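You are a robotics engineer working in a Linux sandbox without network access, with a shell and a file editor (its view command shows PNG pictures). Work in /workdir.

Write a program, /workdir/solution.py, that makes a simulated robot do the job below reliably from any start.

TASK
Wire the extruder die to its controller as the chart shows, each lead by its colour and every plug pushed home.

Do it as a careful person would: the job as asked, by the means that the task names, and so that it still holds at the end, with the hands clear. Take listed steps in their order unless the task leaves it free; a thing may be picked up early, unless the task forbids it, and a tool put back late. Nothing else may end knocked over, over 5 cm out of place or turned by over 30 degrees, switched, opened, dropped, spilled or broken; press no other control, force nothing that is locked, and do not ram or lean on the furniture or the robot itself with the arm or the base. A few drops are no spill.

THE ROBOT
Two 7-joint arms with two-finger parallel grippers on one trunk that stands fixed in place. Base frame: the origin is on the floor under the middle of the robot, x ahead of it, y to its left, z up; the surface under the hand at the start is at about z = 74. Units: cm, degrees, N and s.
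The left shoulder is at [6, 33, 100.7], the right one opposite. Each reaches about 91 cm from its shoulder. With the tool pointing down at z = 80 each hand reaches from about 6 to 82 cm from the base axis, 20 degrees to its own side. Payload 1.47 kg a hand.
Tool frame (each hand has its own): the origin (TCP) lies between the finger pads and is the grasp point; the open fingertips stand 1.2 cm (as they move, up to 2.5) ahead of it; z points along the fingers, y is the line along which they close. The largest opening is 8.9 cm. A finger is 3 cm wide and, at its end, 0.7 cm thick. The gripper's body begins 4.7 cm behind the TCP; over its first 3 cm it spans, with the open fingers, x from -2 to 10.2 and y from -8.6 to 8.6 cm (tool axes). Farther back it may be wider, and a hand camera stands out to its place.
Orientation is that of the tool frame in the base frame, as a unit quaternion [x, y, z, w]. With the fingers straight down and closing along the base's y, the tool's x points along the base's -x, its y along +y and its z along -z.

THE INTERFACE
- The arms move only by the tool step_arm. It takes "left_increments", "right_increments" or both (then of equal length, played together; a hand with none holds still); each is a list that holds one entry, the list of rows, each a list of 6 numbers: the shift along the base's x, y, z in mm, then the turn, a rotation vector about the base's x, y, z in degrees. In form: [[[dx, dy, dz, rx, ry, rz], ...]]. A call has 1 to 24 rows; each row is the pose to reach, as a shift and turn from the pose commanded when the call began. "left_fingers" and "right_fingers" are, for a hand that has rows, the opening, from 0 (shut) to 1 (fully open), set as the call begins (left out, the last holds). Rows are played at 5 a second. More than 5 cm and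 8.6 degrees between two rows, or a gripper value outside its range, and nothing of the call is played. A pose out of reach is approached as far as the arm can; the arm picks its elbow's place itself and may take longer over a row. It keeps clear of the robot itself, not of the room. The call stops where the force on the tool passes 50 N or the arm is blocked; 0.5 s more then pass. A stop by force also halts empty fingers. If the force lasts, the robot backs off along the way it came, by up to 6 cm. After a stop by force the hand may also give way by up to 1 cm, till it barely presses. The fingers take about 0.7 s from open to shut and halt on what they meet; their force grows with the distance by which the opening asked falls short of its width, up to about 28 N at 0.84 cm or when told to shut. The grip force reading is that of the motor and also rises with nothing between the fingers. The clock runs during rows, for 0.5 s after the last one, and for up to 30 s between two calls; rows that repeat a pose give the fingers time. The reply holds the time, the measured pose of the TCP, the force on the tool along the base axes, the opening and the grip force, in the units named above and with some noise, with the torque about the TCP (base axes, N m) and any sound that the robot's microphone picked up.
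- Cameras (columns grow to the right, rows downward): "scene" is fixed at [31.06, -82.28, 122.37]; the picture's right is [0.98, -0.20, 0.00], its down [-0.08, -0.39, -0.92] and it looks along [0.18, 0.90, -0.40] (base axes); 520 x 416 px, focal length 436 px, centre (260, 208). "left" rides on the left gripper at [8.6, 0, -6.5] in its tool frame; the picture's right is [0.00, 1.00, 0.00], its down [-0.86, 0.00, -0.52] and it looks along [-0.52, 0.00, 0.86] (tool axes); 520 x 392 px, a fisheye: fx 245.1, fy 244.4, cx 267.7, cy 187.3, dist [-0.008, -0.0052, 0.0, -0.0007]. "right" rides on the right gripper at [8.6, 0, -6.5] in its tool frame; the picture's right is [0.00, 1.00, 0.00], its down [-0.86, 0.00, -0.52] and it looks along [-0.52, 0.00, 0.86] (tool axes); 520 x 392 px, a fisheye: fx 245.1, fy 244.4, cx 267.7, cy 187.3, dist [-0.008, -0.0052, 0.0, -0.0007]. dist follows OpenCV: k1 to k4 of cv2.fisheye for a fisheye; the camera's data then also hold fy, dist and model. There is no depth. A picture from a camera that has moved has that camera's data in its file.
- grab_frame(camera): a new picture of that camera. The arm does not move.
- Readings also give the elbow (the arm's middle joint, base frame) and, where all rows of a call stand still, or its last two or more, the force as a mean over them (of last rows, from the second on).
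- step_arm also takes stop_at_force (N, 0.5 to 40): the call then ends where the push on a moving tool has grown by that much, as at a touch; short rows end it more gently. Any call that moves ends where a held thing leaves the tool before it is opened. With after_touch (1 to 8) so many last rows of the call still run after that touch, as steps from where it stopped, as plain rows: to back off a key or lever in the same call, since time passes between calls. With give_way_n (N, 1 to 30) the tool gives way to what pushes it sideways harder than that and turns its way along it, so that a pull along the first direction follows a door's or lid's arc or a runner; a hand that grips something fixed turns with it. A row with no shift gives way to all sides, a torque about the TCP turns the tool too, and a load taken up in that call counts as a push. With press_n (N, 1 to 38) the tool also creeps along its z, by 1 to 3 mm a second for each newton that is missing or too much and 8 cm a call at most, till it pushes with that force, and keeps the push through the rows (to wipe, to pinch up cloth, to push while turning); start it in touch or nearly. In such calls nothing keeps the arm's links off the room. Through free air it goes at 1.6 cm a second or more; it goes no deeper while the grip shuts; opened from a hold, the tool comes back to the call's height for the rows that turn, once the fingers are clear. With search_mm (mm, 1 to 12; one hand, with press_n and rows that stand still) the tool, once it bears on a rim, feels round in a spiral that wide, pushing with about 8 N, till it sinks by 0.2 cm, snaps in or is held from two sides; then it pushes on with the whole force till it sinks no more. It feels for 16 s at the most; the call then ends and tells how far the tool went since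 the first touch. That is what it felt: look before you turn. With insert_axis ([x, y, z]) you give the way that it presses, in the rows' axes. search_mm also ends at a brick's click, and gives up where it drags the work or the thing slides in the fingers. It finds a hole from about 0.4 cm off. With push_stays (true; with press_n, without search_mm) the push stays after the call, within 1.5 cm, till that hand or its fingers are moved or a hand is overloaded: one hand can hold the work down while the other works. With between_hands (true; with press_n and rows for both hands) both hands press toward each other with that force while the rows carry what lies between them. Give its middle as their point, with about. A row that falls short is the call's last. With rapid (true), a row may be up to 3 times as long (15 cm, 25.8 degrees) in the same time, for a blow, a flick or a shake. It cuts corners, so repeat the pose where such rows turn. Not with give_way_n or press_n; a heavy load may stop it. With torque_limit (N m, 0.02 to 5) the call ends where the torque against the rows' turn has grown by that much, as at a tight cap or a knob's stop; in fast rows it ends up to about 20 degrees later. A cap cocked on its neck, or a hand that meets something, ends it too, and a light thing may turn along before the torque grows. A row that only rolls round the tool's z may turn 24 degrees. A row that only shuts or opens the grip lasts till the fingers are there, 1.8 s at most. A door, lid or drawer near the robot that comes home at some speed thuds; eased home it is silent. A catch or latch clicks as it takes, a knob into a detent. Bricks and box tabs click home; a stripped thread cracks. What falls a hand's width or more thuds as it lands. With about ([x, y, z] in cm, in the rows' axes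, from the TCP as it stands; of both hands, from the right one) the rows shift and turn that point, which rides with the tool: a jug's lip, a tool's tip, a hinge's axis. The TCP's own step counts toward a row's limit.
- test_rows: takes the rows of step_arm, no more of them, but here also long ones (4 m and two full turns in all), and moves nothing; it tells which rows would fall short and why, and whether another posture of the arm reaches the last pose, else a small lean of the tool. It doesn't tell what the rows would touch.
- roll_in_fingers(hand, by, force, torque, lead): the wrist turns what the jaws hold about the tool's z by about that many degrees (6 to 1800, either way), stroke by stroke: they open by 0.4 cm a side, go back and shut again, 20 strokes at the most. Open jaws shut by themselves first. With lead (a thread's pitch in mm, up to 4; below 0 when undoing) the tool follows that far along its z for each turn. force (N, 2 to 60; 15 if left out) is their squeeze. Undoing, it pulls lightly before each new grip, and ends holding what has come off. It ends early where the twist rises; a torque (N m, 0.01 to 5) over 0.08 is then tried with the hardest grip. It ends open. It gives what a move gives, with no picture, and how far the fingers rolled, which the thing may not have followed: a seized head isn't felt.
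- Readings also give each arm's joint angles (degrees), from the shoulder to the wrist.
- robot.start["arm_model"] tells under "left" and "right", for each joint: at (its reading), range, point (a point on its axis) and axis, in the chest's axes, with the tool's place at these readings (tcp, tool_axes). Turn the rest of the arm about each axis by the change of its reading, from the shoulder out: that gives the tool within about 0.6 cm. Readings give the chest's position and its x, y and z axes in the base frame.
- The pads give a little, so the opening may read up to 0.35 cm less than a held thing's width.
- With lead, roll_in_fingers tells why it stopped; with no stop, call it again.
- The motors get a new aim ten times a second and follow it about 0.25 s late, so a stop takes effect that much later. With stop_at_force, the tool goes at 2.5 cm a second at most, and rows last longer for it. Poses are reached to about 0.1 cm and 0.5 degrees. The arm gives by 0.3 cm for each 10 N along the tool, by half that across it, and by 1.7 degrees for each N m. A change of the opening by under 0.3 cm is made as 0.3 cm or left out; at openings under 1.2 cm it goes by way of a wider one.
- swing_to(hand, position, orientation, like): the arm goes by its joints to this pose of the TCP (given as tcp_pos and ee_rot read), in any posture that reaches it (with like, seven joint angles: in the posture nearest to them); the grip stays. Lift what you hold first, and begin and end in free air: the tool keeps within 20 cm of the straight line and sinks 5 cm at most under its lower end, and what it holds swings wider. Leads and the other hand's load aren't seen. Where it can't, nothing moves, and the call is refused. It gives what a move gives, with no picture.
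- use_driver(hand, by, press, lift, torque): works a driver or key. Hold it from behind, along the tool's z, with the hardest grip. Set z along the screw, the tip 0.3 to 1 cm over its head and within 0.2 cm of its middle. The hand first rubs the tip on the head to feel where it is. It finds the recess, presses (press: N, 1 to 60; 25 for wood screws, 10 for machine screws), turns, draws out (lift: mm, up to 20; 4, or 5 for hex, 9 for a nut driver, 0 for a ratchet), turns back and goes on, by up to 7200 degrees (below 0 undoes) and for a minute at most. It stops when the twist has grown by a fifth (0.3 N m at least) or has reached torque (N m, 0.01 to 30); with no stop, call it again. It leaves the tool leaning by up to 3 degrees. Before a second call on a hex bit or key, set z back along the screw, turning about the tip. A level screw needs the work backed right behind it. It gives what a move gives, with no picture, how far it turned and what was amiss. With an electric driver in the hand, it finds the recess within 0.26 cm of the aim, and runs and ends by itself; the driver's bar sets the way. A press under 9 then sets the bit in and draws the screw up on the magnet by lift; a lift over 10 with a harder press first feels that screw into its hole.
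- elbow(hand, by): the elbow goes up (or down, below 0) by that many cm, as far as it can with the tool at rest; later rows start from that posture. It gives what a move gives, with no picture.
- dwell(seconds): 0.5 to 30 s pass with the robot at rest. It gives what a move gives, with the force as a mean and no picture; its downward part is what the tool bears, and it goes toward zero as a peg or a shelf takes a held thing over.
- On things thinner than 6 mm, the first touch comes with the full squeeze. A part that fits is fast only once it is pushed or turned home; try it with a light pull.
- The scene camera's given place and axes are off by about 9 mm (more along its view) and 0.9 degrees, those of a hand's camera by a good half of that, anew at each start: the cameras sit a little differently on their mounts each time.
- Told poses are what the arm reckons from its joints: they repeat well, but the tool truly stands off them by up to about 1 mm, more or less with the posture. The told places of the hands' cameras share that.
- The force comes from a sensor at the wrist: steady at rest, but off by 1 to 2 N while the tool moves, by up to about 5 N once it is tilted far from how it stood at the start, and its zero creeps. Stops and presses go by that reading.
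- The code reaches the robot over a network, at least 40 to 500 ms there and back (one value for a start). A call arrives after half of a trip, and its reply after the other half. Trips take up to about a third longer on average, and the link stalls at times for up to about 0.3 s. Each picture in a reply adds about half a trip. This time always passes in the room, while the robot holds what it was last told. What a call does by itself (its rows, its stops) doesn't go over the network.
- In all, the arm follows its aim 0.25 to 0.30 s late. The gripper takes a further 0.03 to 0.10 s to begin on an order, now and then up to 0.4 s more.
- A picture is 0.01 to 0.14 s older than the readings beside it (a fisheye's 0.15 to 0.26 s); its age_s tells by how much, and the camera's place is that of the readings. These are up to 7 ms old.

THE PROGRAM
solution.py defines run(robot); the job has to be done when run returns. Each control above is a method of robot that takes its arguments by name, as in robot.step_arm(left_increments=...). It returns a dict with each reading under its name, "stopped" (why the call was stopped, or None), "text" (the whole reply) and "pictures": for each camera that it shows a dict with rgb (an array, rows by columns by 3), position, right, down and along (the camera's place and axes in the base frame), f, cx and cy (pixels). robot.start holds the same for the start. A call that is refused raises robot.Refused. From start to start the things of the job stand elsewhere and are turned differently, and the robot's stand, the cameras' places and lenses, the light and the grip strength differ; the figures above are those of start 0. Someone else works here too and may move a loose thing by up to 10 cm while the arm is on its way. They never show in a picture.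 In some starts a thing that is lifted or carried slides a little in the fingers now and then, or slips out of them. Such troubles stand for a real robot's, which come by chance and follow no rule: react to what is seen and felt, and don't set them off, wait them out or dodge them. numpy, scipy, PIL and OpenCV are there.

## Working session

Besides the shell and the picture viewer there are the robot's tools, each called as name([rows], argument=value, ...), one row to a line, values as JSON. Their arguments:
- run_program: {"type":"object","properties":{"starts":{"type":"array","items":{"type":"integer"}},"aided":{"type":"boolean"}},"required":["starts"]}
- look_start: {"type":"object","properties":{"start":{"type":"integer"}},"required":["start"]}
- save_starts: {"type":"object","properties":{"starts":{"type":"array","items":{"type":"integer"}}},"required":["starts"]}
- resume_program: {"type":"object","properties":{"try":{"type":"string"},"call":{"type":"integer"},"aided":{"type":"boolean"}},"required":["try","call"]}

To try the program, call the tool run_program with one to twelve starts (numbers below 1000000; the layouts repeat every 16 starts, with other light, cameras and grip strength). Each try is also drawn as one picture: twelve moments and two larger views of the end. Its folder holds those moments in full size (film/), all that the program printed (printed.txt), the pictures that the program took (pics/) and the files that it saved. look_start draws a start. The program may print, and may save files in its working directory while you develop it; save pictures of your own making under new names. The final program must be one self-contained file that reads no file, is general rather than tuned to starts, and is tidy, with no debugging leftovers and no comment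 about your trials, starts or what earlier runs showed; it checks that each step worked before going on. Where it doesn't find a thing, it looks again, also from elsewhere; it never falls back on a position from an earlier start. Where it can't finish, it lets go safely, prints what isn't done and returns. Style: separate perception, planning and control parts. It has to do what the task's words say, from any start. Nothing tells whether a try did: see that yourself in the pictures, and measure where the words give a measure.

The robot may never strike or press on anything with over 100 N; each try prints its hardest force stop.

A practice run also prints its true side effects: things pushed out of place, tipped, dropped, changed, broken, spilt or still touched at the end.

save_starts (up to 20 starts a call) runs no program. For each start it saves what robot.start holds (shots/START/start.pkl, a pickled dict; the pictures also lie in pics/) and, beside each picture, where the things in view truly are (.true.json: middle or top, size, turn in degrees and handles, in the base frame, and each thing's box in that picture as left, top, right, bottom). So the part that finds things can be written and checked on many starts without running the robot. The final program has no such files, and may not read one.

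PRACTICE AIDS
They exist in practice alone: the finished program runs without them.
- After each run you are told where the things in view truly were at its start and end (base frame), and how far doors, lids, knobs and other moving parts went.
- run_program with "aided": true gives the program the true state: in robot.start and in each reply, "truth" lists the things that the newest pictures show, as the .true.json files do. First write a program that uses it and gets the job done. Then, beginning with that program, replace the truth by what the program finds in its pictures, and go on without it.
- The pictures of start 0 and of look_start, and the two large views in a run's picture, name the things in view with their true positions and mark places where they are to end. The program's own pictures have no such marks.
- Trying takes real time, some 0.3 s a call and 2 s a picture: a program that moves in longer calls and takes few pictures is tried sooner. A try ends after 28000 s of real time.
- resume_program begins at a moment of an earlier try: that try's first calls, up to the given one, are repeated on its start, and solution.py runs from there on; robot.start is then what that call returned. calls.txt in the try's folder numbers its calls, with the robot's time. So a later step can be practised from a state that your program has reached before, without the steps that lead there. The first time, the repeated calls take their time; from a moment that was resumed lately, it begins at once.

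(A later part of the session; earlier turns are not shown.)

```bash
cd /workdir && cat src/e_plan.py src/f_arm.py
```

```text
# ----------------------------------------------------------------------------
# Planning
# ----------------------------------------------------------------------------
LEAN = 14.0                 # keeps the gripper's body off the box while plugging in
GRIP_SETBACK = 0.5          # of the fingertips' middle behind the middle of the plug's body
OPEN_GAP = 8.88
INWARD_TURN, OUTWARD_TURN = 35.0, 185.0     # what the wrist allows, from facing ahead


@functools.lru_cache(maxsize=None)
def hand_surface(gap):
    blocks = hand_blocks(Pose(np.zeros(3), np.eye(3)), gap)
    return np.concatenate([block.surface(0.5 if k % 4 == 0 and k < 8 else 1.5) for k, block in enumerate(blocks)])


def clearance(tool, gap, obstacles):
    points = tool.to_world(hand_surface(round(float(gap), 1)))
    return min((block.distance(points).min() for block in obstacles), default=np.inf)


def made_clear(tool, gap, obstacles, way, margin=1.2):
    """The pose, shifted the given way as far as it takes to clear the obstacles."""
    for _ in range(40):
        if clearance(tool, gap, obstacles) >= margin:
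            break
        tool = tool.shifted(way)
    return tool


def outward_yaw(yaw, outward):
    """A heading counted toward the hand's own side, in the range that its wrist turns through."""
    return wrap(yaw * outward - 90) + 90


def tool_yaw(tool):
    return yaw_of(tool.axes[:, 1]) - 90


def route(start, goal, gap, obstacles, outward, lift=0.0):
    """Waypoints from start to goal that keep the hand off the boxes; lift raises those between."""
    turn = outward * (outward_yaw(tool_yaw(goal), outward) - outward_yaw(tool_yaw(start), outward))
    margin = min(1.5, *(clearance(end, gap, obstacles) - 0.2 for end in (start, goal)))
    for back, up in ((0, 0), (3, 0), (6, 0), (3, 6), (10, 3), (6, 14), (16, 6), (8, 28)):
        aside = np.array([-back, 0.0, up + lift])
        first, last = start.shifted(aside), goal.shifted(aside)
        between = [first, last] if aside.any() else []
        if abs(turn) > 140:
            halfway = Pose((first.at + last.at) / 2, attitude(turn / 2) @ start.axes)
            between.insert(len(between) // 2, halfway)
        if all(clearance(pose, gap, obstacles) >= margin for pose in poses_along([start, *between, goal], 2.0, 10.0)):
            break
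    return [*between, goal]


def facing(panel, back, up, lean, turn=0.0, right=0.0):
    """A pose from which the hand's camera sees a panel."""
    return Pose(panel.at(right, up, back), tool_axes(panel.yaw + turn, lean))


def overlooking(place, height):
    """A pose from which the hand's camera sees the bench all round a place on it."""
    return Pose(place + [7.0, 0.0, height], tool_axes(0.0, -13.0))


@dataclass(frozen=True)
class Grip:
    tool: Pose
    gap: float              # of the fingers on the way in
    width: float            # of what they take
    exact: bool             # the plug can be plugged in from this grip
    cost: float = 0.0


def fingers_round(place, yaw, lean, roll, gap, lowest):
    """The tool's pose with the fingertips on both sides of a place and down to a height."""
    axes = tool_axes(yaw, lean, roll)
    tool = Pose(place - axes[:, 2] * fingertip_reach(gap), axes)
    tips = hand_blocks(tool, gap)[0:8:4]
    slide = attitude(yaw, 0.0, roll)[:, 2]
    return tool.shifted(slide * (lowest - min(tip.corners()[:, 2].min() for tip in tips)) / slide[2])


def exact_grip(plug, gap):
    """The grip that leaves a plug's front free and leans away from its socket."""
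    place = plug.middle - GRIP_SETBACK * heading(plug.yaw)
    tool = fingers_round(place, plug.yaw, LEAN, 0.0, gap, plug.middle[2] - BODY_HEIGHT / 2 + 0.12)
    return Grip(tool, gap, plug.kind.width, True)


def clutter(sight, colour, grip, level):
    """The area of other leads, or of unseen bench, that the closing fingers sweep."""
    reach = grip.gap / 2 + 0.85
    x, y = grid(steps(-1.6, 1.6, 0.1), steps(-reach, reach, 0.1))
    points = grip.tool.to_world(np.stack([x, y, np.full_like(x, fingertip_reach(grip.gap))], axis=-1))
    points[..., 2] = level
    foreign = np.maximum(ramp(sight.others(colour), 0.3, 0.7), 0.3 * (1 - sight.bench))
    return sight.view.sample(foreign.astype(np.float32), points, 0.3).sum() * 0.01


def crossed_by(sight, plug, along):
    """The area of other leads that lie over a plug's body within a finger's width of a place on it."""
    x, y = grid(steps(max(along - 1.6, -2.2), min(along + 1.6, 1.3), 0.1), steps(-0.4, 0.4, 0.1))
    top = plug.pose.to_world(np.stack([x, y, np.where(x < -1.4, 0.3, 0.6)], axis=-1))
    return sight.view.sample(ramp(sight.others(plug.colour), 0.3, 0.7), top).sum() * 0.01


def exact_grips(sight, plug, bench_z):
    for cost, play in ((0.0, 1.3), (0.1, 0.8)):
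        grip = exact_grip(plug, plug.kind.width + play)
        if clutter(sight, plug.colour, grip, bench_z + 0.3) < 0.12:
            yield replace(grip, cost=cost)


def rough_grips(sight, plug, bench_z):
    """Grips that only serve to lay a plug elsewhere: high on its body, or on its cable."""
    for roll, turn in itertools.product((0, -12, 12, -22, 22), (0, 180)):
        effort = 1.0 + abs(roll) / 40 + turn / 900
        for along, lowest in itertools.product((0.0, -0.9, 0.9, -1.7, 1.7), (0.12, 0.52)):
            gap = plug.kind.width + (0.7 if roll else 1.1)
            if roll and lowest > 0.2:
                continue
            place = plug.pose.to_world([along, 0.0, 0.0])
            grip = Grip(fingers_round(place, plug.yaw + turn, 0.0, roll, gap, bench_z + lowest),
                        gap, plug.kind.width, False)
            swept = clutter(sight, plug.colour, grip, bench_z + 0.3) * (0.15 if lowest > 0.2 else 2.0)
            yield replace(grip, cost=effort + lowest + abs(along) / 4 + swept + 8 * crossed_by(sight, plug, along))
    for back, on_cable in enumerate(trace_cable(sight, plug, bench_z)[3::3]):
        for turn in (0, 180):
            tool = fingers_round(on_cable.at, yaw_of(on_cable.axes[:, 0]) + turn, 0.0, 0.0, 1.8, bench_z)
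            grip = Grip(tool, 1.8, 2 * CABLE_RADIUS, False)
            yield replace(grip, cost=2.2 + back / 10 + 2 * clutter(sight, plug.colour, grip, bench_z + 0.3))


def choose_grip(sight, plug, bench_z, boxes, other_plugs, outward, failed):
    """The best grip on a plug that the hand can reach, or None; failed lists grips to be shunned."""
    def is_free(grip):
        yaw = outward_yaw(tool_yaw(grip.tool), outward)
        way_in = (grip.tool, grip.tool.shifted(-3.0 * grip.tool.axes[:, 2]))
        return (-INWARD_TURN <= yaw <= (150.0 if grip.exact else OUTWARD_TURN)
                and all(clearance(tool, grip.gap, boxes) > 0.35 for tool in way_in)
                and clearance(grip.tool, grip.gap, [other.block() for other in other_plugs]) > 0.1)

    def burdened(grip):
        repeats = sum(old.exact == grip.exact and distance(old.tool.at, grip.tool.at) < 0.6 for old in failed)
        return replace(grip, cost=grip.cost + 1.5 * repeats)

    def best_of(grips):
        return next(filter(is_free, sorted(map(burdened, grips), key=lambda grip: grip.cost)), None)

    best = best_of(exact_grips(sight, plug, bench_z))
    if best is None or best.cost > 1.0:
        best = best_of([*exact_grips(sight, plug, bench_z), *rough_grips(sight, plug, bench_z)])
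    return best


def clear_spot(sight, bench_z, near, boxes, own_colour=None, anchor=None):
    """A place with bare bench round it, close to near and within a lead's reach of the anchor."""
    cell = 0.25
    x, y = grid(near[0] + steps(-28, 28, cell), near[1] + steps(-28, 28, cell))
    points = np.stack([x, y, np.full_like(x, bench_z)], axis=-1)
    taken = np.maximum(sight.others(own_colour), 1 - sight.bench)
    free = sight.view.sample(cv2.dilate(taken, disc(1)), points, 1.0) < 0.3
    room = cv2.distanceTransform(free.astype(np.uint8), cv2.DIST_L2, 5) * cell
    off_boxes = np.min([block.distance(points) for block in boxes], axis=0)
    merit = np.minimum(room, 4.0) - 0.07 * distance(points, near) - np.maximum(0.0, 9.0 - off_boxes)
    if anchor is not None:
        merit -= np.maximum(0.0, distance(points, anchor) - (LEAD_LENGTH - 10.0))
    return points.reshape(-1, 3)[merit.argmax()]


def seated_plug(panel, socket, colour):
    return Plug(colour, panel.socket(socket) - BODY_LENGTH / 2 * panel.inward, panel.yaw)


def urgency(plug, panels):
    """Plugs in front of the sockets go first, before plugged leads come to lie over them."""
    left, right = (panel.middle for panel in panels)
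    beside = max(0.0, plug.middle[1] - left[1] - 10.0, right[1] - 10.0 - plug.middle[1])
    in_front = np.interp(plug.middle[1], [right[1], left[1]], [right[0], left[0]]) - plug.middle[0]
    return -(in_front + 0.7 * min(beside, 12.0)) / 30.0


# ----------------------------------------------------------------------------
# Control: one arm
# ----------------------------------------------------------------------------
class Setback(Exception):
    """A step didn't have the effect that it should have."""


class Arm:
    FAST, CARRYING, CAREFUL = 4.0, 2.0, 0.3     # cm for each row

    def __init__(self, robot, side):
        self.robot, self.side = robot, side
        self.outward = 1 if side == "left" else -1
        self.mount = np.zeros(6)
        self.bench_z = BENCH_Z
        self.holding = False
        self._read(robot.start)
        self.easy_posture = list(self.joints)

    def _read(self, reply):
        self.pose = Pose(np.array(reply[self.side + "_tcp_pos"], float),
                         Rotation.from_quat(reply[self.side + "_ee_rot"]).as_matrix())
        self.gap = reply[self.side + "_finger_gap"]
        self.joints = reply[self.side + "_joint angles"]
        self.force = np.array(reply[self.side + "_contact_force"], float)

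    def step(self, poses, gap=None, **options):
        """Play one row for each pose, and return the reply."""
        rows = [[*map(float, 10 * (pose.at - self.pose.at)), *map(float, self.pose.turn_to(pose))] for pose in poses]
        options[self.side + "_increments"] = [rows]
        if gap is not None:
            options[self.side + "_fingers"] = float(min(1.0, gap / OPEN_GAP))
        try:
            reply = self.robot.step_arm(**options)
        except self.robot.Refused as refusal:
            raise Setback(f"a move was refused: {refusal}") from refusal
        self._read(reply)
        return reply

    def follow(self, waypoints, stride, gap=None, **options):
        """Go through the waypoints; returns why the move was stopped, or None."""
        legs = list(waypoints)
        while legs:
            poses = []
            while legs and len(poses) < 20:
                leg = poses_along([poses[-1] if poses else self.pose, legs[0]], stride)
                if len(poses) + len(leg) <= 20:
                    legs.pop(0)
                poses += leg[:20 - len(poses)]
            stopped = self.step(poses + poses[-1:], gap, **options)["stopped"]
            if stopped:
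                return stopped
            if distance(self.pose.at, poses[-1].at) > 1.5 or np.linalg.norm(self.pose.turn_to(poses[-1])) > 12:
                return "it fell short"
        return None

    def go(self, waypoints, stride=FAST, gap=None):
        stopped = self.follow(waypoints, stride, gap)
        if stopped:
            raise Setback(f"the {self.side} hand was stopped on its way: {stopped}")

    def travel(self, goal, obstacles, gap=None):
        """Go round the obstacles to the goal with an empty hand, by way of an easy posture if need be."""
        def way_to(pose):
            return route(self.pose, pose, max(self.gap, gap or 0.0), obstacles, self.outward)

        wrist_is_flipped = self.joints[5] < -10.0
        if wrist_is_flipped or self.follow(way_to(goal), self.FAST, gap):
            free_air = Pose(np.array([36.0, 26.0 * self.outward, BENCH_Z + 34.0]), tool_axes(0.0))
            self.follow(way_to(Pose(free_air.at - 8.0 * UP, tool_axes(0.0, 15.0))), self.FAST)
            self.swing(free_air)
            self.go(way_to(goal), self.FAST, gap)

    def swing(self, goal):
        try:
            self._read(self.robot.swing_to(hand=self.side, position=goal.at.tolist(), like=self.easy_posture,
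                                           orientation=Rotation.from_matrix(goal.axes).as_quat().tolist()))
        except self.robot.Refused as refusal:
            raise Setback(f"a swing was refused: {refusal}") from refusal

    def feel_toward(self, goal, force, stride=CAREFUL):
        """Go slowly to the goal or till a touch; returns how far short of it the hand is."""
        self.follow([goal], stride, stop_at_force=force)
        return distance(self.pose.at, goal.at)

    def set_fingers(self, gap):
        self.step([self.pose], gap)

    def look(self):
        """A picture from the hand's camera, with the camera's place as it is told."""
        return View.of(self.robot.grab_frame(camera=self.side)["pictures"][self.side])

    def blocks(self):
        return hand_blocks(self.pose, self.gap)

    def fingertip_height(self):
        return min(tip.corners()[:, 2].min() for tip in self.blocks()[0:8:4])
```

```bash
cd /workdir && cat src/g_job.py; cat dev/mk.sh dev/exp.sh dev/wrap.py
```

```text
# ----------------------------------------------------------------------------
# Control: the job
# ----------------------------------------------------------------------------
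@dataclass(eq=False)
class Station:
    """One box, with the arm that serves it."""
    arm: Arm
    panel: Panel = None
    name: str = "box"
    labels: list = None
    hole_areas: list = None
    sockets: dict = field(default_factory=dict)         # colour: socket
    seated: set = field(default_factory=set)            # colours
    setbacks: dict = field(default_factory=lambda: dict.fromkeys(COLOURS, 0))
    overview: Sight = None

    def home_of(self, colour):
        return seated_plug(self.panel, self.sockets[colour], colour)


class Wiring:
    def __init__(self, robot):
        self.stations = [Station(Arm(robot, side)) for side in ("left", "right")]
        self.failed_grips = []
        self.phantoms = []

    def other(self, station):
        return self.stations[1 - self.stations.index(station)]

    def boxes(self):
        return [block for station in self.stations if station.panel for block in station.panel.housing()]

    def open_ends(self):
        return [(station, colour) for station in self.stations for colour in COLOURS if colour not in station.seated]

    def sight(self, arm, of_bench=True):
        covers = arm.blocks()[:9]
        if of_bench:
            covers += self.boxes()
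            for station in self.stations:
                covers += [station.home_of(colour).block() for colour in station.seated]
                covers += station.arm.blocks() if station.arm is not arm else []
        return Sight(arm.look().remounted(arm.mount), covers)

    def make_room(self, station, place):
        """Send the other hand aside if it is near a place where this one is to work."""
        idle = self.other(station).arm
        spare = (idle.pose.at[1] - place[1]) * idle.outward - 32.0
        if spare < 0:
            idle.travel(idle.pose.shifted([0.0, (2.0 - spare) * idle.outward, 0.0]), self.boxes())

    # --- getting to know the work place ---

    def find_boxes(self):
        found = []
        for x, shift in ((58, 0), (69, 0), (62, 14), (62, -14), (48, 0), (78, 0)):
            for station in self.stations:
                guess = Panel(np.array([x, 6.0 + shift + 17 * station.arm.outward, BENCH_Z + SOCKET_HEIGHT]), 0.0)
                pose = facing(guess, 15.0, 22.0, 18.0)
                self.make_room(station, pose.at)
                station.arm.travel(pose, [], OPEN_GAP)
                found += find_panels(station.arm.look(), BENCH_Z)
            panels = [panel for _, panel in distinct_panels(found)[:2]]
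            if len(panels) == 2:
                for station, panel in zip(self.stations, sorted(panels, key=lambda panel: -panel.middle[1])):
                    station.panel = panel
                return
        raise Setback("the die and the controller weren't both found")

    def overlook(self, station, shift=(0.0, 0.0)):
        arm = station.arm
        place = station.panel.middle + [shift[0] - 16.0, (9.0 + shift[1]) * arm.outward, -SOCKET_HEIGHT]
        pose = overlooking(place, 33.0)
        self.make_room(station, pose.at)
        if distance(arm.pose.at, pose.at) > 0.5:
            arm.travel(pose, self.boxes(), OPEN_GAP)
        station.overview = self.sight(arm)

    def feel_bench(self, station):
        """Touch a bare place, to know the bench's height as this arm reckons it."""
        arm = station.arm
        spot = clear_spot(station.overview, BENCH_Z, station.panel.at(-8.0 * arm.outward, 0.0, 14.0), self.boxes())
        above, below = (fingers_round(spot, 0.0, LEAN, 0.0, 1.4, BENCH_Z + height) for height in (1.5, -1.5))
        arm.go([above.shifted(12 * UP), above], gap=1.4)
        for _ in range(3):
            if arm.feel_toward(below, 3.0, 0.2) < 0.2:
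                raise Setback("the bench wasn't felt")
            touched = arm.fingertip_height()
            if abs(touched - arm.bench_z) < 0.2:
                break
            arm.bench_z = touched
            arm.go([arm.pose.shifted(0.5 * UP)])
        arm.bench_z = touched
        arm.go([above.shifted(8 * UP)])

    def measure_panel(self, station):
        """Fit the panel's place and the camera's mount to views from several sides; read the labels."""
        arm, views, holes = station.arm, [], []
        stances = ((14, 14, 18, 0), (6, 10, 26, 0), (7, 7, 12, -15), (5, 5, 14, 15), (8, 8, 12, 50))
        for back, up, lean, turn in stances:
            pose = facing(station.panel, back, up, lean, turn * arm.outward)
            pose = made_clear(pose, OPEN_GAP, self.boxes(), -station.panel.inward)
            arm.follow(route(arm.pose, pose, OPEN_GAP, self.boxes(), arm.outward), arm.FAST, OPEN_GAP)
            views.append(arm.look())
            panel = station.panel
            if len(holes) < 4:
                seen = [other for _, other in find_panels(views[-1], arm.bench_z)
                        if distance(other.middle, panel.middle) < 12]
                panel = seen[0] if seen else panel
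                eye = views[-1].pose.at
                panel = replace(panel, middle=eye + (panel.middle - eye) * (eye[2] - arm.bench_z - SOCKET_HEIGHT)
                                / (eye[2] - panel.middle[2]))
            station.panel, arm.mount, holes = fit_panel(views, panel, arm.mount, True)
        if len(holes) < 15 or len({socket for _, socket, _ in holes}) < SOCKETS:
            raise Setback(f"the sockets on the {arm.side} weren't made out")
        station.hole_areas = [np.median([area for _, k, area in holes if k == socket]) for socket in range(SOCKETS)]
        station.labels = read_labels(views[1].remounted(arm.mount), station.panel)

    def read_wiring(self):
        """Read the chart, and match its two columns of names with the labels on the boxes."""
        station = self.stations[1]
        middle = np.mean([each.panel.middle for each in self.stations], axis=0)
        for aside, ahead, lean in ((-6, -2, 46), (-20, 0, 46), (8, 0, 46), (-6, -10, 55), (-6, 6, 42)):
            pose = Pose(middle + [ahead, aside, 35.0], tool_axes(0.0, lean))
            self.make_room(station, pose.at)
            station.arm.travel(pose, self.boxes(), OPEN_GAP)
            chart = read_chart(station.arm.look().remounted(station.arm.mount))
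            if chart is None:
                continue
            readings = [[match_sockets({colour: chart[colour][column] for colour in COLOURS}, each.labels, each.hole_areas)
                         for column in (0, 1)] for each in self.stations]
            columns = max(((0, 1), (1, 0)), key=lambda pair: sum(readings[k][pair[k]].merit for k in (0, 1)))
            chosen = [readings[k][columns[k]] for k in (0, 1)]
            if min(reading.lead for reading in chosen) > 0.08:
                for each, reading, column in zip(self.stations, chosen, columns):
                    each.name, each.sockets = ("die", "controller")[column], reading.sockets
                return
        raise Setback("the chart couldn't be read")

    def prepare(self):
        self.find_boxes()
        for station in self.stations:
            self.overlook(station)
            self.make_room(station, station.panel.middle)
            retried(self.feel_bench, station)
            retried(self.measure_panel, station)
            self.overlook(station)
        self.read_wiring()

    # --- choosing the next plug ---

    def loose_plugs(self):
        """The plugs in the two overviews, each with the sight that shows it best."""
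        found = [(plug, station.overview, match - distance(plug.middle, station.overview.view.pose.at) / 100)
                 for station in self.stations for plug, match in find_plugs(station.overview, station.arm.bench_z)]
        plugs = []
        for plug, sight, _ in sorted(found, key=lambda entry: -entry[2]):
            known = self.phantoms + [other for other, _ in plugs]
            if all(other.colour != plug.colour or distance(other.middle, plug.middle) > 2.5 for other in known):
                plugs.append((plug, sight))
        return plugs

    def plug_for(self, station, colour, plugs):
        """Which of the loose plugs is the end of a lead that goes to this box, or None."""
        ends = [entry for entry in plugs if entry[0].colour == colour][:2]
        outward = station.arm.outward
        if ends and colour in self.other(station).seated:
            return ends[0]
        if len(ends) == 2:
            return max(ends, key=lambda entry: entry[0].middle[1] * outward)
        halfway = np.mean([each.panel.middle[1] for each in self.stations])
        if ends and (ends[0][0].pose.to_world([25.0, 0.0, 0.0])[1] - halfway) * outward > 0:
            return ends[0]
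        return None

    def grip_for(self, station, plug, sight, plugs):
        others = [other for other in plugs if other.colour != plug.colour or distance(other.middle, plug.middle) > 2.5]
        others += [each.home_of(colour) for each in self.stations for colour in each.seated]
        near = [other for other in others if distance(other.middle, plug.middle) < 22]
        arm = station.arm
        return choose_grip(sight, plug, arm.bench_z, self.boxes(), near, arm.outward, self.failed_grips)

    def next_plug(self):
        """The box and the plug to deal with next, or None if no plug that is wanted is found."""
        for shift in ((0, 0), (-12, 4), (8, 14), (0, -14), (-4, 24)):
            for station in self.stations:
                self.overlook(station, shift)
            plugs = self.loose_plugs()
            options = []
            for station, colour in self.open_ends():
                entry = self.plug_for(station, colour, plugs)
                grip = entry and self.grip_for(station, *entry, [plug for plug, _ in plugs])
                if grip:
                    merit = (urgency(entry[0], [each.panel for each in self.stations]) - grip.cost / 3
                             + 0.3 * (colour in self.other(station).seated) - 0.5 * station.setbacks[colour])
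                    options.append((merit, station, entry[0], grip))
            if options:
                return max(options, key=lambda option: option[0])[1:]
        return None

    # --- handling a plug ---

    def look_closely(self, station, plug, grip):
        """Look at a plug from just above, following it if it has moved; returns it and a grip on it."""
        arm = station.arm
        for _ in range(3):
            pose = Pose(plug.middle + 13.0 * UP, tool_axes(tool_yaw(grip.tool)))
            arm.travel(made_clear(pose, 2.9, self.boxes(), UP), self.boxes(), 2.9)
            sight = self.sight(arm)
            plugs = [other for other, _ in find_plugs(sight, arm.bench_z)]
            same = [other for other in plugs if other.colour == plug.colour and distance(other.middle, plug.middle) < 15]
            if not same:
                self.phantoms.append(plug)
                raise Setback(f"the {plug.colour} plug isn't where it was seen")
            expected, plug = plug, min(same, key=lambda other: distance(other.middle, plug.middle))
            grip = self.grip_for(station, plug, sight, plugs)
            if grip is None:
                raise Setback(f"there is no room to grip the {plug.colour} plug")
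            if distance(plug.middle, expected.middle) < 3.0:
                break
        return plug, grip

    def take(self, arm, plug, grip):
        """Grip a plug; returns its pose in the hand."""
        above = grip.tool.shifted(-1.6 * grip.tool.axes[:, 2])
        high = grip.tool.shifted(-6.0 * grip.tool.axes[:, 2])
        arm.go([*route(arm.pose, high, arm.gap, self.boxes(), arm.outward), above], 2.5, grip.gap)
        if arm.feel_toward(grip.tool, 4.0) > 0.3:
            self.failed_grips.append(grip)
            raise Setback(f"something is under the fingers at the {plug.colour} plug")
        arm.set_fingers(0.0)
        arm.holding = True
        if abs(arm.gap - grip.width) > (0.15 if grip.exact else 0.75) or arm.gap < 0.15:
            self.failed_grips.append(grip)
            raise Setback(f"the fingers closed to {arm.gap:.2f} cm at the {plug.colour} plug")
        middle = arm.pose.to_local(plug.middle) * [1, 0, 1]
        return Pose(middle, arm.pose.axes.T @ attitude(tool_yaw(arm.pose), plug.pitch))

    def carry(self, arm, goal, rise):
        """Lift what the hand holds and bring it down to the goal from rise above it."""
        width = arm.gap
        lifted = arm.pose.shifted(-2.5 * arm.pose.axes[:, 2])
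        over = goal.shifted(rise * UP)
        lifted = lifted.shifted(max(0.0, over.at[2] - lifted.at[2]) * -arm.pose.axes[:, 2])
        arm.go([lifted, *route(lifted, over, width, self.boxes(), arm.outward), goal], arm.CARRYING)
        if arm.gap < width - 0.25:
            raise Setback("the plug slipped out of the fingers")

    def lay_aside(self, station, colour, turn=0.0):
        """Lay what the hand holds on a bare part of the bench; returns how it was moved."""
        arm, start = station.arm, station.arm.pose
        other = self.other(station)
        anchor = other.home_of(colour).middle if colour in other.seated else None
        spot = clear_spot(station.overview, arm.bench_z, start.at, self.boxes(), colour, anchor)
        lean = np.degrees(np.arcsin(-start.axes[2, 0]))
        down = fingers_round(spot, tool_yaw(start) + turn, lean, 0.0, arm.gap, arm.bench_z + 0.12)
        self.make_room(station, spot)
        self.carry(arm, down.shifted(1.2 * UP), 1.5)
        arm.feel_toward(down, 3.0)
        moved = arm.pose.carrying(start.inverse())
        self.let_go(arm)
        return moved

    def let_go(self, arm):
        arm.set_fingers(min(arm.gap + 1.1, OPEN_GAP))
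        arm.holding = False
        arm.go([arm.pose.shifted(-5.0 * arm.pose.axes[:, 2])], 1.5)

    def is_fast(self, arm, inward):
        """Whether the held plug stays in its socket under a light pull."""
        start = arm.pose.at
        arm.feel_toward(arm.pose.shifted(-0.6 * inward), 4.0, 0.06)
        return (start - arm.pose.at) @ inward < 0.3

    def push_home(self, station, colour, held):
        """Feel the held plug into its socket and press it home; returns whether it is fast."""
        arm, inward = station.arm, station.panel.inward
        tip = arm.pose.carrying(held).to_world([BODY_LENGTH / 2 + PLUG_TYPES[colour].pin, 0.0, 0.0])
        reply = arm.step([arm.pose] * 3, press_n=24.0, search_mm=5.0, insert_axis=inward.tolist(),
                         about=(tip - arm.pose.at).tolist())
        return "snap" in reply["text"] or (reply["stopped"] and self.is_fast(arm, inward))

    def plug_in(self, station, colour, held):
        arm, inward = station.arm, station.panel.inward
        home = station.home_of(colour).pose.carrying(held.inverse())
        before = home.shifted(-(PLUG_TYPES[colour].pin + 0.3) * inward)
        self.make_room(station, home.at)
        self.carry(arm, before.shifted(-2.0 * inward), 2.5)
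        arm.feel_toward(before, 5.0)
        if not self.push_home(station, colour, held):
            arm.go([before.shifted(-2.5 * inward)], 1.0)
            raise Setback(f"the {colour} plug didn't go into the {station.name}")
        self.let_go(arm)
        station.seated.add(colour)

    def connect(self, station, plug, grip):
        arm = station.arm
        self.make_room(station, plug.middle)
        plug, grip = self.look_closely(station, plug, grip)
        held = self.take(arm, plug, grip)
        if grip.exact:
            self.plug_in(station, plug.colour, held)
        else:
            self.lay_aside(station, plug.colour)

    def recover(self, station, colour):
        """After a setback: lay down what the hand holds and lift it clear."""
        arm = station.arm
        try:
            if arm.holding and arm.gap > 0.15 and arm.fingertip_height() > arm.bench_z + 1.0:
                self.lay_aside(station, colour)
        except Setback as setback:
            print(f"While laying the {colour} plug down, {setback}.")
        if arm.holding or arm.fingertip_height() < arm.bench_z + 3.0:
            self.let_go(arm)

    def wire(self):
        for _ in range(45):
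            choice = self.next_plug() if self.open_ends() else None
            if choice is None:
                break
            station, plug, grip = choice
            try:
                self.connect(station, plug, grip)
                self.phantoms.clear()
            except Setback as setback:
                print(f"Trying again: {setback}.")
                station.setbacks[plug.colour] += 1
                self.recover(station, plug.colour)

    def withdraw(self):
        for station in self.stations:
            self.overlook(station)


def retried(action, *arguments, tries=3):
    for tries_left in reversed(range(tries)):
        try:
            return action(*arguments)
        except Setback as setback:
            if not tries_left:
                raise
            print(f"Trying again: {setback}.")


def run(robot):
    job = Wiring(robot)
    try:
        job.prepare()
        job.wire()
        job.withdraw()
    except Setback as setback:
        print(f"Stopping: {setback}.")
    for station, colour in job.open_ends():
        print(f"Not done: the {colour} lead isn't plugged into the {station.name} on the {station.arm.side}.")
#!/bin/sh
cd /workdir; cat src/*.py dev/wrap.py > solution.py; python3 -m py_compile solution.py && echo built dev
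#!/bin/sh
# dev/exp.sh file : solution = src + wrap + helpers + file (defines exp(job,robot))
cd /workdir; cat src/*.py dev/wrap.py > solution.py
cat >> solution.py <<'EOT'
def loadjob(robot,run):
    job=Wiring(robot)
    for st,(m,y,mount,bz,lab,ar,so,nm) in zip(job.stations,_pk.load(open(f'/workdir/runs/{run}/cal.pk','rb'))):
        st.panel=Panel(m,y); st.arm.mount=mount; st.arm.bench_z=bz; st.labels=lab; st.hole_areas=ar; st.sockets=so; st.name=nm
        st.arm.easy_posture=[69.1,-32.1,-28.3,118.6,-14.6,90.4,-135.5]
    return job
def _run(robot): exp(robot)
EOT
cat $1 >> solution.py; python3 -m py_compile solution.py && echo built exp


# ======================= DEV WRAPPER (not in the final file) =======================
import pickle as _pk, traceback as _tb, time as _time
_LOG=open('log.txt','w',buffering=1)
_print=print
def log(*a): _print(*a,file=_LOG)
def print(*a):
    log('>>>',*a)
    if not str(a[0]).startswith('Trying'): _print(*[str(x)[:60] for x in a])
np.set_printoptions(precision=2,suppress=True,linewidth=200)
class _Proxy:
    def __init__(s,r): s.r=r; s.start=r.start; s.Refused=r.Refused; s.n=0; s.npic=0; s.truth=[]; s.clock=0
    def __getattr__(s,name):
        f=getattr(s.r,name)
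        def g(**k):
            R=f(**k); s.n+=1; s.clock=R.get('clock',s.clock)
            if R.get('truth'): s.truth=R['truth']
            if name=='grab_frame':
                s.npic+=1; c=k['camera']; p=dict(R['pictures'][c]); nm=f'v{s.n:03d}{c[0]}'
                cv2.imwrite(nm+'.png',p.pop('rgb')[...,::-1]); _pk.dump((p,R.get('truth')),open(nm+'.pk','wb')); s.lastpic=nm
                log(f'{s.n:3d} PIC {nm}')
            elif name=='step_arm':
                for h in ('left','right'):
                    if h+'_increments' in k:
                        Q=Rotation.from_quat(R[h+'_ee_rot']).as_matrix()
                        extra=[l.split('): ')[-1][:70] for l in R['text'].split('\n') if not l.startswith(('left','right','chest','clock'))]
                        o={a:b for a,b in k.items() if a in('stop_at_force','press_n','search_mm',h+'_fingers')}
                        log(f"{s.n:3d} t{R['clock']:.0f} {h[0]} n{len(k[h+'_increments'][0])}",' '.join(f'{a.split("_")[0 if "fing" not in a else 1][:4]}={b:.2g}' for a,b in o.items()),np.array(R[h+'_tcp_pos']),'y%.0f l%.1f'%(wrap(yaw_of(Q[:,1])-90),np.degrees(np.arcsin(-Q[2,0]))),'F'+','.join('%.0f'%j for j in R[h+'_contact_force']),'g',R[h+'_finger_gap'],'J'+','.join('%.0f'%j for j in R[h+'_joint angles']),*[e[:40] for e in extra])
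            else: log(f'{s.n:3d}',name,k.get('hand'),R.get('stopped'),R.get(str(k.get('hand'))+'_joint angles'))
            return R
        return g
def _spy(cls,name,show):
    f=getattr(cls,name)
    def g(self,*a,**k):
        r=f(self,*a,**k)
        try: show(self,r,*a)
        except Exception: log(_tb.format_exc())
        return r
    setattr(cls,name,g)
def _P(p): return f'{p.colour} {p.middle} y{p.yaw:.0f} p{p.pitch:.0f}'
def _G(g): return g and f'{"EXACT" if g.exact else "rough"} gap{g.gap:.1f} w{g.width:.2f} c{g.cost:.2f} y{wrap(tool_yaw(g.tool)):.0f} roll{np.degrees(np.arcsin(g.tool.axes[2,1])):.0f} {g.tool.at}'
def _T(p):
    ts=[t for t in _R.truth if t['name']==p.colour+' plug']
    if not ts: return ''
    t=min(ts,key=lambda t:distance(t['centre'],p.middle)); y=t['yaw']+90
    m=np.array(t['centre'])+heading(y)*(1-p.kind.pin)/2
    return f'err {(p.middle-m)@attitude(p.yaw)} dy{wrap(p.yaw-y):.0f}'
_spy(Wiring,'next_plug',lambda s,r:log('=== NEXT',r and (r[0].name,_P(r[1]),_G(r[2]),_T(r[1]))))
_spy(Wiring,'look_closely',lambda s,r,*a:log('--- CLOSE',_P(r[0]),_G(r[1]),_T(r[0])))
_spy(Wiring,'loose_plugs',lambda s,r:log('    loose',' | '.join(f'{p.colour[:3]} {p.middle[0]:.0f},{p.middle[1]:.0f},{p.yaw:.0f}' for p,_ in sorted(r,key=lambda e:e[0].colour))))
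_spy(Wiring,'feel_bench',lambda s,r,st:log('--- BENCH',st.arm.bench_z))
_spy(Wiring,'measure_panel',lambda s,r,st:log('--- PANEL',st.panel,st.arm.mount,np.array(st.hole_areas)))
_spy(Wiring,'read_wiring',lambda s,r:(log('--- CHART',[(t.name,t.sockets) for t in s.stations]),_pk.dump([(t.panel.middle,t.panel.yaw,t.arm.mount,t.arm.bench_z,t.labels,t.hole_areas,t.sockets,t.name) for t in s.stations],open('cal.pk','wb'))))
_ms=match_sockets
def match_sockets(*a):
    r=_ms(*a); log('    reading %.2f %.2f'%(r.merit,r.lead)); return r
_ph=Wiring.push_home
def _push(self,st,colour,held):
    r=_ph(self,st,colour,held); p=st.arm.pose.carrying(held); h=st.home_of(colour).pose
    log('--- PUSH',st.name,colour,bool(r),'off',h.to_local(p.at),'turn',h.turn_to(p)@h.axes); return r
Wiring.push_home=_push
_run=run
def run(robot):
    global _R
    _R=_Proxy(robot); t=_time.time()
    try: _run(_R)
    except Exception: log(_tb.format_exc()); _print(_tb.format_exc()[-400:])
    log('END real %.0f s, clock %.0f, calls %d, pics %d'%(_time.time()-t,_R.clock,_R.n,_R.npic))
```

```bash
cd /workdir && cat src/b_panel.py src/c_plug.py
```

```text
# ----------------------------------------------------------------------------
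# Perception: the socket panels
# ----------------------------------------------------------------------------
SOCKET_OFFSETS = (np.arange(SOCKETS) - (SOCKETS - 1) / 2) * SOCKET_PITCH


@dataclass(frozen=True)
class Panel:
    """A box's upright front: its middle socket, and the heading into the box."""
    middle: np.ndarray
    yaw: float

    @property
    def inward(self):
        return heading(self.yaw)

    def at(self, right, up=0.0, out=0.0):
        """Points by their place on the panel, as seen from the front."""
        right, up, out = (np.asarray(v, float)[..., None] for v in (right, up, out))
        return self.middle + right * heading(self.yaw - 90) + up * UP - out * self.inward

    def socket(self, index):
        return self.at(SOCKET_OFFSETS[index])

    def housing(self):
        """Blocks that hold either kind of box."""
        return [Block(Pose(self.middle, attitude(self.yaw)), (setback, -BOX_WIDTH / 2, -SOCKET_HEIGHT),
                      (BOX_DEPTH, BOX_WIDTH / 2, height - SOCKET_HEIGHT))
                for setback, height in ((0.0, BOX_HEIGHT), (TOP_SETBACK, TOP_HEIGHT))]


def dark_spots(view):
    """Pixels of small round spots that are darker than their surroundings."""
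    log_grey = np.log(view.grey + 8.0)
    roundness = np.zeros_like(log_grey)
    for sigma in (1.2, 2.0):
        smooth = blur(log_grey, sigma)
        xx, yy, xy = (cv2.Sobel(smooth, -1, *order) / 4 for order in ((2, 0), (0, 2), (1, 1)))
        weaker_bend = (xx + yy) / 2 - np.hypot((xx - yy) / 2, xy)
        roundness = np.maximum(roundness, weaker_bend * sigma ** 2)
    peaks = (roundness == cv2.dilate(roundness, disc(3))) & (roundness > 0.011) & (blur(view.grey, 4.0) > 25)
    return np.argwhere(peaks)[:, ::-1]


def panel_likeness(view, panel):
    """How clearly the view shows a row of holes with labels above and a blank face below."""
    right, up = grid(steps(-10, 10, 0.125), steps(-3.0, 2.6, 0.125))
    face = blur(view.sample(view.grey, panel.at(right, up)), 1.0)
    shade = blur(np.median(face[up[:, 0] < 0.7], axis=0)[None], 8.0)
    darkness = 1 - face / (shade + 1.0)
    aside = np.abs(right[..., None] - SOCKET_OFFSETS)
    blank = (up < -1.1) | ((up < 0.5) & (aside.min(axis=2) > 1.2))
    detail = darkness - blur(darkness, 5.0)
    holes = sorted(detail[(aside[..., k] < 0.35) & (np.abs(up) < 0.35)].max() for k in range(SOCKETS))
    labels = darkness[(aside.min(axis=2) < 0.8) & (up > 1.3)].mean()
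    if labels < 0.04:
        return 0.0
    return (holes[0] + holes[1]) / 2 / (detail[blank].std() + 0.004)


def find_panels(view, bench_z):
    """The panels in a view, as (likeness, panel), best first."""
    eye = view.pose.at
    spots = view.on_level(dark_spots(view), bench_z + SOCKET_HEIGHT)
    spots = spots[np.linalg.norm(spots - eye, axis=1) < 65]
    if len(spots) < SOCKETS:
        return []
    tree = cKDTree(spots)
    found = []
    span = SOCKET_OFFSETS[-1] - SOCKET_OFFSETS[0]
    for i, j in tree.query_pairs(span * 1.15):
        left, right = sorted((spots[i], spots[j]), key=lambda spot: -spot[1])
        across = right - left
        yaw = yaw_of(across) + 90
        scale = span / np.linalg.norm(across)
        if abs(scale - 1) * (eye[2] - left[2]) > 2.0 or abs(yaw) > 45:
            continue
        misses = tree.query(left + np.outer([0.25, 0.5, 0.75], across))[0]
        if np.sort(misses)[1] < 0.45:
            panel = Panel(eye + ((left + right) / 2 - eye) * scale, yaw)
            found.append((panel_likeness(view, panel), panel))
    return distinct_panels(found)


def distinct_panels(found):
    kept = []
    for likeness, panel in sorted(found, key=lambda entry: -entry[0]):
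        if likeness > 4.0 and all(np.linalg.norm(panel.middle - other.middle) > 18 for _, other in kept):
            kept.append((likeness, panel))
    return kept


def find_hole(view, panel, index, within):
    """The pixel and the area of a socket's mouth near its expected place, or None."""
    cell = 0.05
    right, up = grid(steps(-1.9, 1.9, cell), steps(-1.6, 1.6, cell))
    patch = blur(view.sample(view.grey, panel.at(right + SOCKET_OFFSETS[index], up)), 1.5)
    shade = blur(cv2.morphologyEx(patch, cv2.MORPH_CLOSE, np.ones((25, 25))), 6.0)
    darkness = 1 - patch / (shade + 1e-3)
    darkness -= np.median(darkness)
    blobs, count = ndimage.label(darkness > 0.13)
    best = None
    for blob in (blobs == k + 1 for k in range(count)):
        depth = darkness[blob].max()
        core = blob & (darkness > depth / 2)
        size = np.array([np.ptp(right[core]), np.ptp(up[core])])
        if depth < 0.18 or size.min() < 0.2 or size[0] > 1.7 or size[1] > 1.1:
            continue
        around = cv2.dilate(core.astype(np.uint8), disc(9)).astype(bool)
        ring = around & ~cv2.dilate(core.astype(np.uint8), disc(6)).astype(bool)
        if patch[ring].min() < 0.78 * patch[ring].max() or patch[ring].min() < 25:
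            continue
        weight = np.clip(darkness - depth / 4, 0, None) * around
        spot = np.array([(weight * right).sum(), (weight * up).sum()]) / weight.sum()
        if np.linalg.norm(spot) < within:
            within = np.linalg.norm(spot)
            best = view.project(panel.at(spot[0] + SOCKET_OFFSETS[index], spot[1])), core.sum() * cell ** 2
    return best


def fit_panel(views, panel, mount, refit_mount):
    """Fit a panel's place, and if asked the camera's mount, to the holes in the views.

    Returns the panel, the mount and the holes that agree, as (view, socket, area).
    """
    def unpack(x):
        return Panel(np.array([x[0], x[1], panel.middle[2]]), x[2]), x[3:] if refit_mount else mount

    def errors(x, holes):
        fitted, fitted_mount = unpack(x)
        seen = [view.remounted(fitted_mount).project(fitted.at(SOCKET_OFFSETS)) for view in views]
        pixels = [seen[v][k] - pixel for v, k, (pixel, _) in holes]
        return np.concatenate(pixels + [(x - first) * stiffness])

    first = np.array([*panel.middle[:2], panel.yaw, *(mount if refit_mount else ())])
    stiffness = np.array([0.05, 0.05, 0.05] + [0.3] * (len(first) - 3))
    x, holes = first, []
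    for within in (1.2, 0.7, 0.3):
        fitted, fitted_mount = unpack(x)
        holes = [(v, k, find_hole(view.remounted(fitted_mount), fitted, k, within))
                 for v, view in enumerate(views) for k in range(SOCKETS)]
        holes = [hole for hole in holes if hole[2] is not None]
        x = least_squares(errors, x, args=(holes,), loss="soft_l1", f_scale=0.5).x
    misses = np.linalg.norm(errors(x, holes)[:2 * len(holes)].reshape(-1, 2), axis=1)
    return (*unpack(x), [(v, k, area) for (v, k, (_, area)), miss in zip(holes, misses) if miss < 1.5])

# ----------------------------------------------------------------------------
# Perception: leads and plugs
# ----------------------------------------------------------------------------
TINTS = {"red": (0.70, 0.26, 0.25), "green": (0.23, 0.45, 0.28),
         "yellow": (0.89, 0.76, 0.29), "blue": (0.23, 0.35, 0.53)}


@dataclass(frozen=True)
class Plug:
    """A plug by the middle of its body and the way its pin points."""
    colour: str
    middle: np.ndarray
    yaw: float
    pitch: float = 0.0

    @property
    def kind(self):
        return PLUG_TYPES[self.colour]

    @property
    def pose(self):
        return Pose(self.middle, attitude(self.yaw, self.pitch))

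    def block(self):
        half = np.array([BODY_LENGTH, self.kind.width, BODY_HEIGHT]) / 2
        return Block(self.pose, tuple(-half - [RELIEF_LENGTH / 2, 0, 0]), tuple(half + [self.kind.pin / 2, 0, 0]))

    def body(self):
        half = np.array([BODY_LENGTH, self.kind.width, BODY_HEIGHT]) / 2
        signs = np.array(list(itertools.product((-1, 1), repeat=3)))
        return self.pose.to_world(np.concatenate(
            [signs * (half - BODY_ROUNDING * inset) for inset in 0.8 * (1 - np.eye(3))]))

    def relief(self):
        ring = np.array([heading(angle) for angle in range(0, 360, 45)])[:, [2, 0, 1]]
        ends = (-BODY_LENGTH / 2, -BODY_LENGTH / 2 - RELIEF_LENGTH)
        return self.pose.to_world(np.concatenate(
            [ring * radius + [end, 0, 0] for end, radius in zip(ends, RELIEF_RADII)]))


def colour_shares(view):
    """Images that are 1 where the view shows each lead's colour, and one for pale grey."""
    rgb = blur(view.rgb, 0.7) + 4.0
    grey = rgb.mean(axis=2)
    ratios = rgb / grey[..., None]
    neutral = (np.abs(ratios - 1).max(axis=2) < 0.15) & (grey > 60) & (rgb.max(axis=2) < 250)
    if neutral.any():
        ratios = ratios / np.median(ratios[neutral], axis=0)
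    chroma = ratios / ratios.mean(axis=2, keepdims=True) - 1
    saturation = np.linalg.norm(chroma, axis=2) + 1e-6
    surround = blur(cv2.morphologyEx(grey, cv2.MORPH_CLOSE, np.ones((45, 45))), 5.0)
    lightness = grey / surround
    shares = {}
    for colour, tint in TINTS.items():
        pure = np.array(tint) / np.mean(tint) - 1
        amount = chroma @ pure / (pure @ pure)
        likeness = amount * np.linalg.norm(pure) / saturation
        shares[colour] = ramp(amount, 0.15, 0.65) * ramp(likeness, 0.78, 0.9) * ramp(grey, 12, 20)
    shares["black"] = ramp(lightness, 0.6, 0.3) * ramp(saturation, 0.3, 0.17)
    pale = (saturation < 0.15) & (lightness > 0.55) & (grey > 0.33 * np.percentile(grey, 85))
    return {colour: share.astype(np.float32) for colour, share in shares.items()}, pale.astype(np.uint8)


class Sight:
    """A view sorted into lead colours and bare bench, but for what the given blocks cover."""

    def __init__(self, view, covers):
        self.view = view
        covered = np.zeros(view.rgb.shape[:2], np.uint8)
        for block in covers:
            points = block.surface(2.0)
            points = points[view.pose.to_local(points)[:, 2] > 1.0]
            if len(points):
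                cv2.fillConvexPoly(covered, cv2.convexHull(view.project(points).astype(np.int32)), 1)
        shares, pale = colour_shares(view)
        plug_size = int(np.clip(2.0 * view.focal[0] / (view.pose.at[2] - BENCH_Z), 8, 28))
        pale = cv2.morphologyEx(pale, cv2.MORPH_OPEN, disc(1))
        bench = cv2.morphologyEx(np.pad(pale, 30), cv2.MORPH_CLOSE, disc(plug_size))[30:-30, 30:-30]
        self.open = (cv2.dilate(covered, disc(3)) == 0).astype(np.float32)
        self.bench = self.open * bench
        self.bare = self.open * pale
        self.shares = {colour: share * self.open for colour, share in shares.items()}

    def others(self, colour):
        return np.max([share for name, share in self.shares.items() if name != colour], axis=0)

    def share_at(self, colour, points):
        return self.view.sample(self.shares[colour], points)


def plug_silhouette(view, plug, pixels, swell=0.0):
    depth = np.maximum(*(inside_by(view.project(part), pixels) for part in (plug.body(), plug.relief())))
    return 0.5 + 0.5 * np.tanh((depth + swell) / 1.3)


def plug_window(sight, plug):
    """The pixels round a plug, its colour's share of them and how far each can be trusted."""
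    view = sight.view
    outline = view.project(Block(plug.pose, (-1.3, -0.8, -0.3), (1.6, 0.8, 0.3)).corners(0.75))
    low = np.clip(outline.min(axis=0), 0, None).astype(int)
    high = np.minimum(outline.max(axis=0), np.array(view.rgb.shape[1::-1]) - 1).astype(int)
    pixels = np.stack(grid(range(low[0], high[0] + 1), range(low[1], high[1] + 1)), axis=-1).reshape(-1, 2)
    pixels = pixels[inside_by(outline, pixels) > 0]
    at = tuple(pixels.astype(int).T[::-1])
    crossed = blur(sight.others(plug.colour), 0.8)[at] * (0.5 if plug.colour == "black" else 1.0)
    return pixels, sight.shares[plug.colour][at], sight.open[at] * (1 - crossed)


def fit_plug(sights, plug, slack=(1.0, 1.0, 0.01, 20.0, 0.1)):
    """Fit a plug's outline to the sights; slack is the doubt in x, y, z, yaw and pitch.

    Returns the plug and how well it matches, from 0 to 1.
    """
    def unpack(x):
        change = x[:5] * slack
        return Plug(plug.colour, plug.middle + change[:3], wrap(plug.yaw + change[3]), plug.pitch + change[4])

    def errors(x, windows):
        return np.concatenate([(plug_silhouette(sight.view, unpack(x), pixels, x[5]) - share) * trust
                               for sight, (pixels, share, trust) in zip(sights, windows)] + [x * 0.7])

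    x = np.zeros(6)
    for _ in range(2):
        windows = [plug_window(sight, unpack(x)) for sight in sights]
        x = least_squares(lambda y: errors(y - 1, windows), x + 1, diff_step=1e-3, max_nfev=12, xtol=1e-3).x - 1
    matches = []
    for sight, (pixels, share, trust) in zip(sights, windows):
        model = plug_silhouette(sight.view, unpack(x), pixels, np.clip(x[5], -1, 1))
        whole = cv2.contourArea(cv2.convexHull(sight.view.project(unpack(x).body()).astype(np.float32)))
        union = (np.maximum(model, share) * trust).sum()
        matches.append((np.minimum(model, share) * trust).sum() / max(union, 0.8 * whole))
    return unpack(x), min(matches)


def cable_behind(sight, plug):
    """How surely a cable of the plug's colour leaves its back."""
    bend, back = grid(steps(-0.16, 0.16, 0.02), steps(0.0, 2.4, 0.2))
    path = np.stack([-BODY_LENGTH / 2 - 0.5 - back, bend * back ** 2, -0.1 * back], axis=-1)
    return sight.share_at(plug.colour, plug.pose.to_world(path)).mean(axis=0).max()


def thick_spots(sight, colour, level):
    """Places on a level where the colour is thicker than a cable and smaller than a hand."""
    cell = 0.15
    eye = sight.view.pose.at
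    reach = min(1.2 * (eye[2] - level), 48.0)
    x, y = grid(eye[0] + steps(-reach, reach, cell), eye[1] + steps(-reach, reach, cell))
    points = np.stack([x, y, np.full_like(x, level)], axis=-1)
    share = sight.view.sample(sight.shares[colour] * sight.bench, points)
    thick = blur(share, 0.45 / cell)
    peaks = (thick == cv2.dilate(thick, np.ones((15, 15)))) & (thick > 0.52)
    bare, visible = (cv2.blur(sight.view.sample(image, points), (45, 45)) for image in (sight.bare, sight.open))
    peaks &= (bare > 0.55 * visible) & (np.hypot(x - eye[0], y - eye[1]) < reach)
    return points[peaks][np.argsort(-thick[peaks])][:8]


def plug_at(sight, colour, spot):
    """The plug that best explains a thick spot, and how well it matches."""
    along, across = grid(steps(-2.2, 2.2, 0.2), steps(-1.1, 1.1, 0.2))
    template = np.where((np.abs(along) < BODY_LENGTH / 2) & (np.abs(across) < 0.65), 1.0, -0.7)
    flat = np.stack([along, across, np.zeros_like(along)], axis=-1)
    guesses = [Plug(colour, spot + shift * heading(yaw), yaw) for yaw in range(0, 180, 15) for shift in (-0.6, 0, 0.6)]
    guess = max(guesses, key=lambda plug: (sight.share_at(colour, plug.pose.to_world(flat)) * template).sum())
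    fits = [fit_plug([sight], replace(guess, yaw=guess.yaw + turn)) for turn in (0, 180)]
    return max(fits, key=lambda fit: fit[1] + 0.3 * cable_behind(sight, fit[0]))


def find_plugs(sight, bench_z, colours=COLOURS):
    """The plugs that lie on the bench, as (plug, match), best first."""
    found = [plug_at(sight, colour, spot) for colour in colours
             for spot in thick_spots(sight, colour, bench_z + BODY_HEIGHT / 2)]
    plugs = []
    for plug, match in sorted(found, key=lambda entry: -entry[1]):
        is_new = all(other.colour != plug.colour or np.linalg.norm(other.middle - plug.middle) > 2.5
                     for other, _ in plugs)
        if match > 0.55 and is_new and cable_behind(sight, plug) > 0.15:
            plugs.append((plug, match))
    return plugs


def trace_cable(sight, plug, bench_z, length=11.0, stride=0.5):
    """Poses on the cable behind a plug, each with its x along the cable toward the plug."""
    at, yaw = plug.pose.to_world([-BODY_LENGTH / 2 - RELIEF_LENGTH, 0, 0]), plug.yaw
    at[2] = bench_z + CABLE_RADIUS + 0.1
    trace = []
    for _ in range(int(length / stride)):
        turns = steps(-24, 24, 3)
        ahead = at - np.array([heading(yaw + turn) for turn in turns])[:, None] * steps(0.3, 1.5, 0.2)[:, None]
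        support = blur(sight.share_at(plug.colour, ahead).mean(axis=1)[None], 1.5)[0]
        if support.max() < 0.2:
            break
        yaw += turns[support.argmax()]
        at = at - stride * heading(yaw)
        trace.append(Pose(at, attitude(yaw)))
    return trace
```

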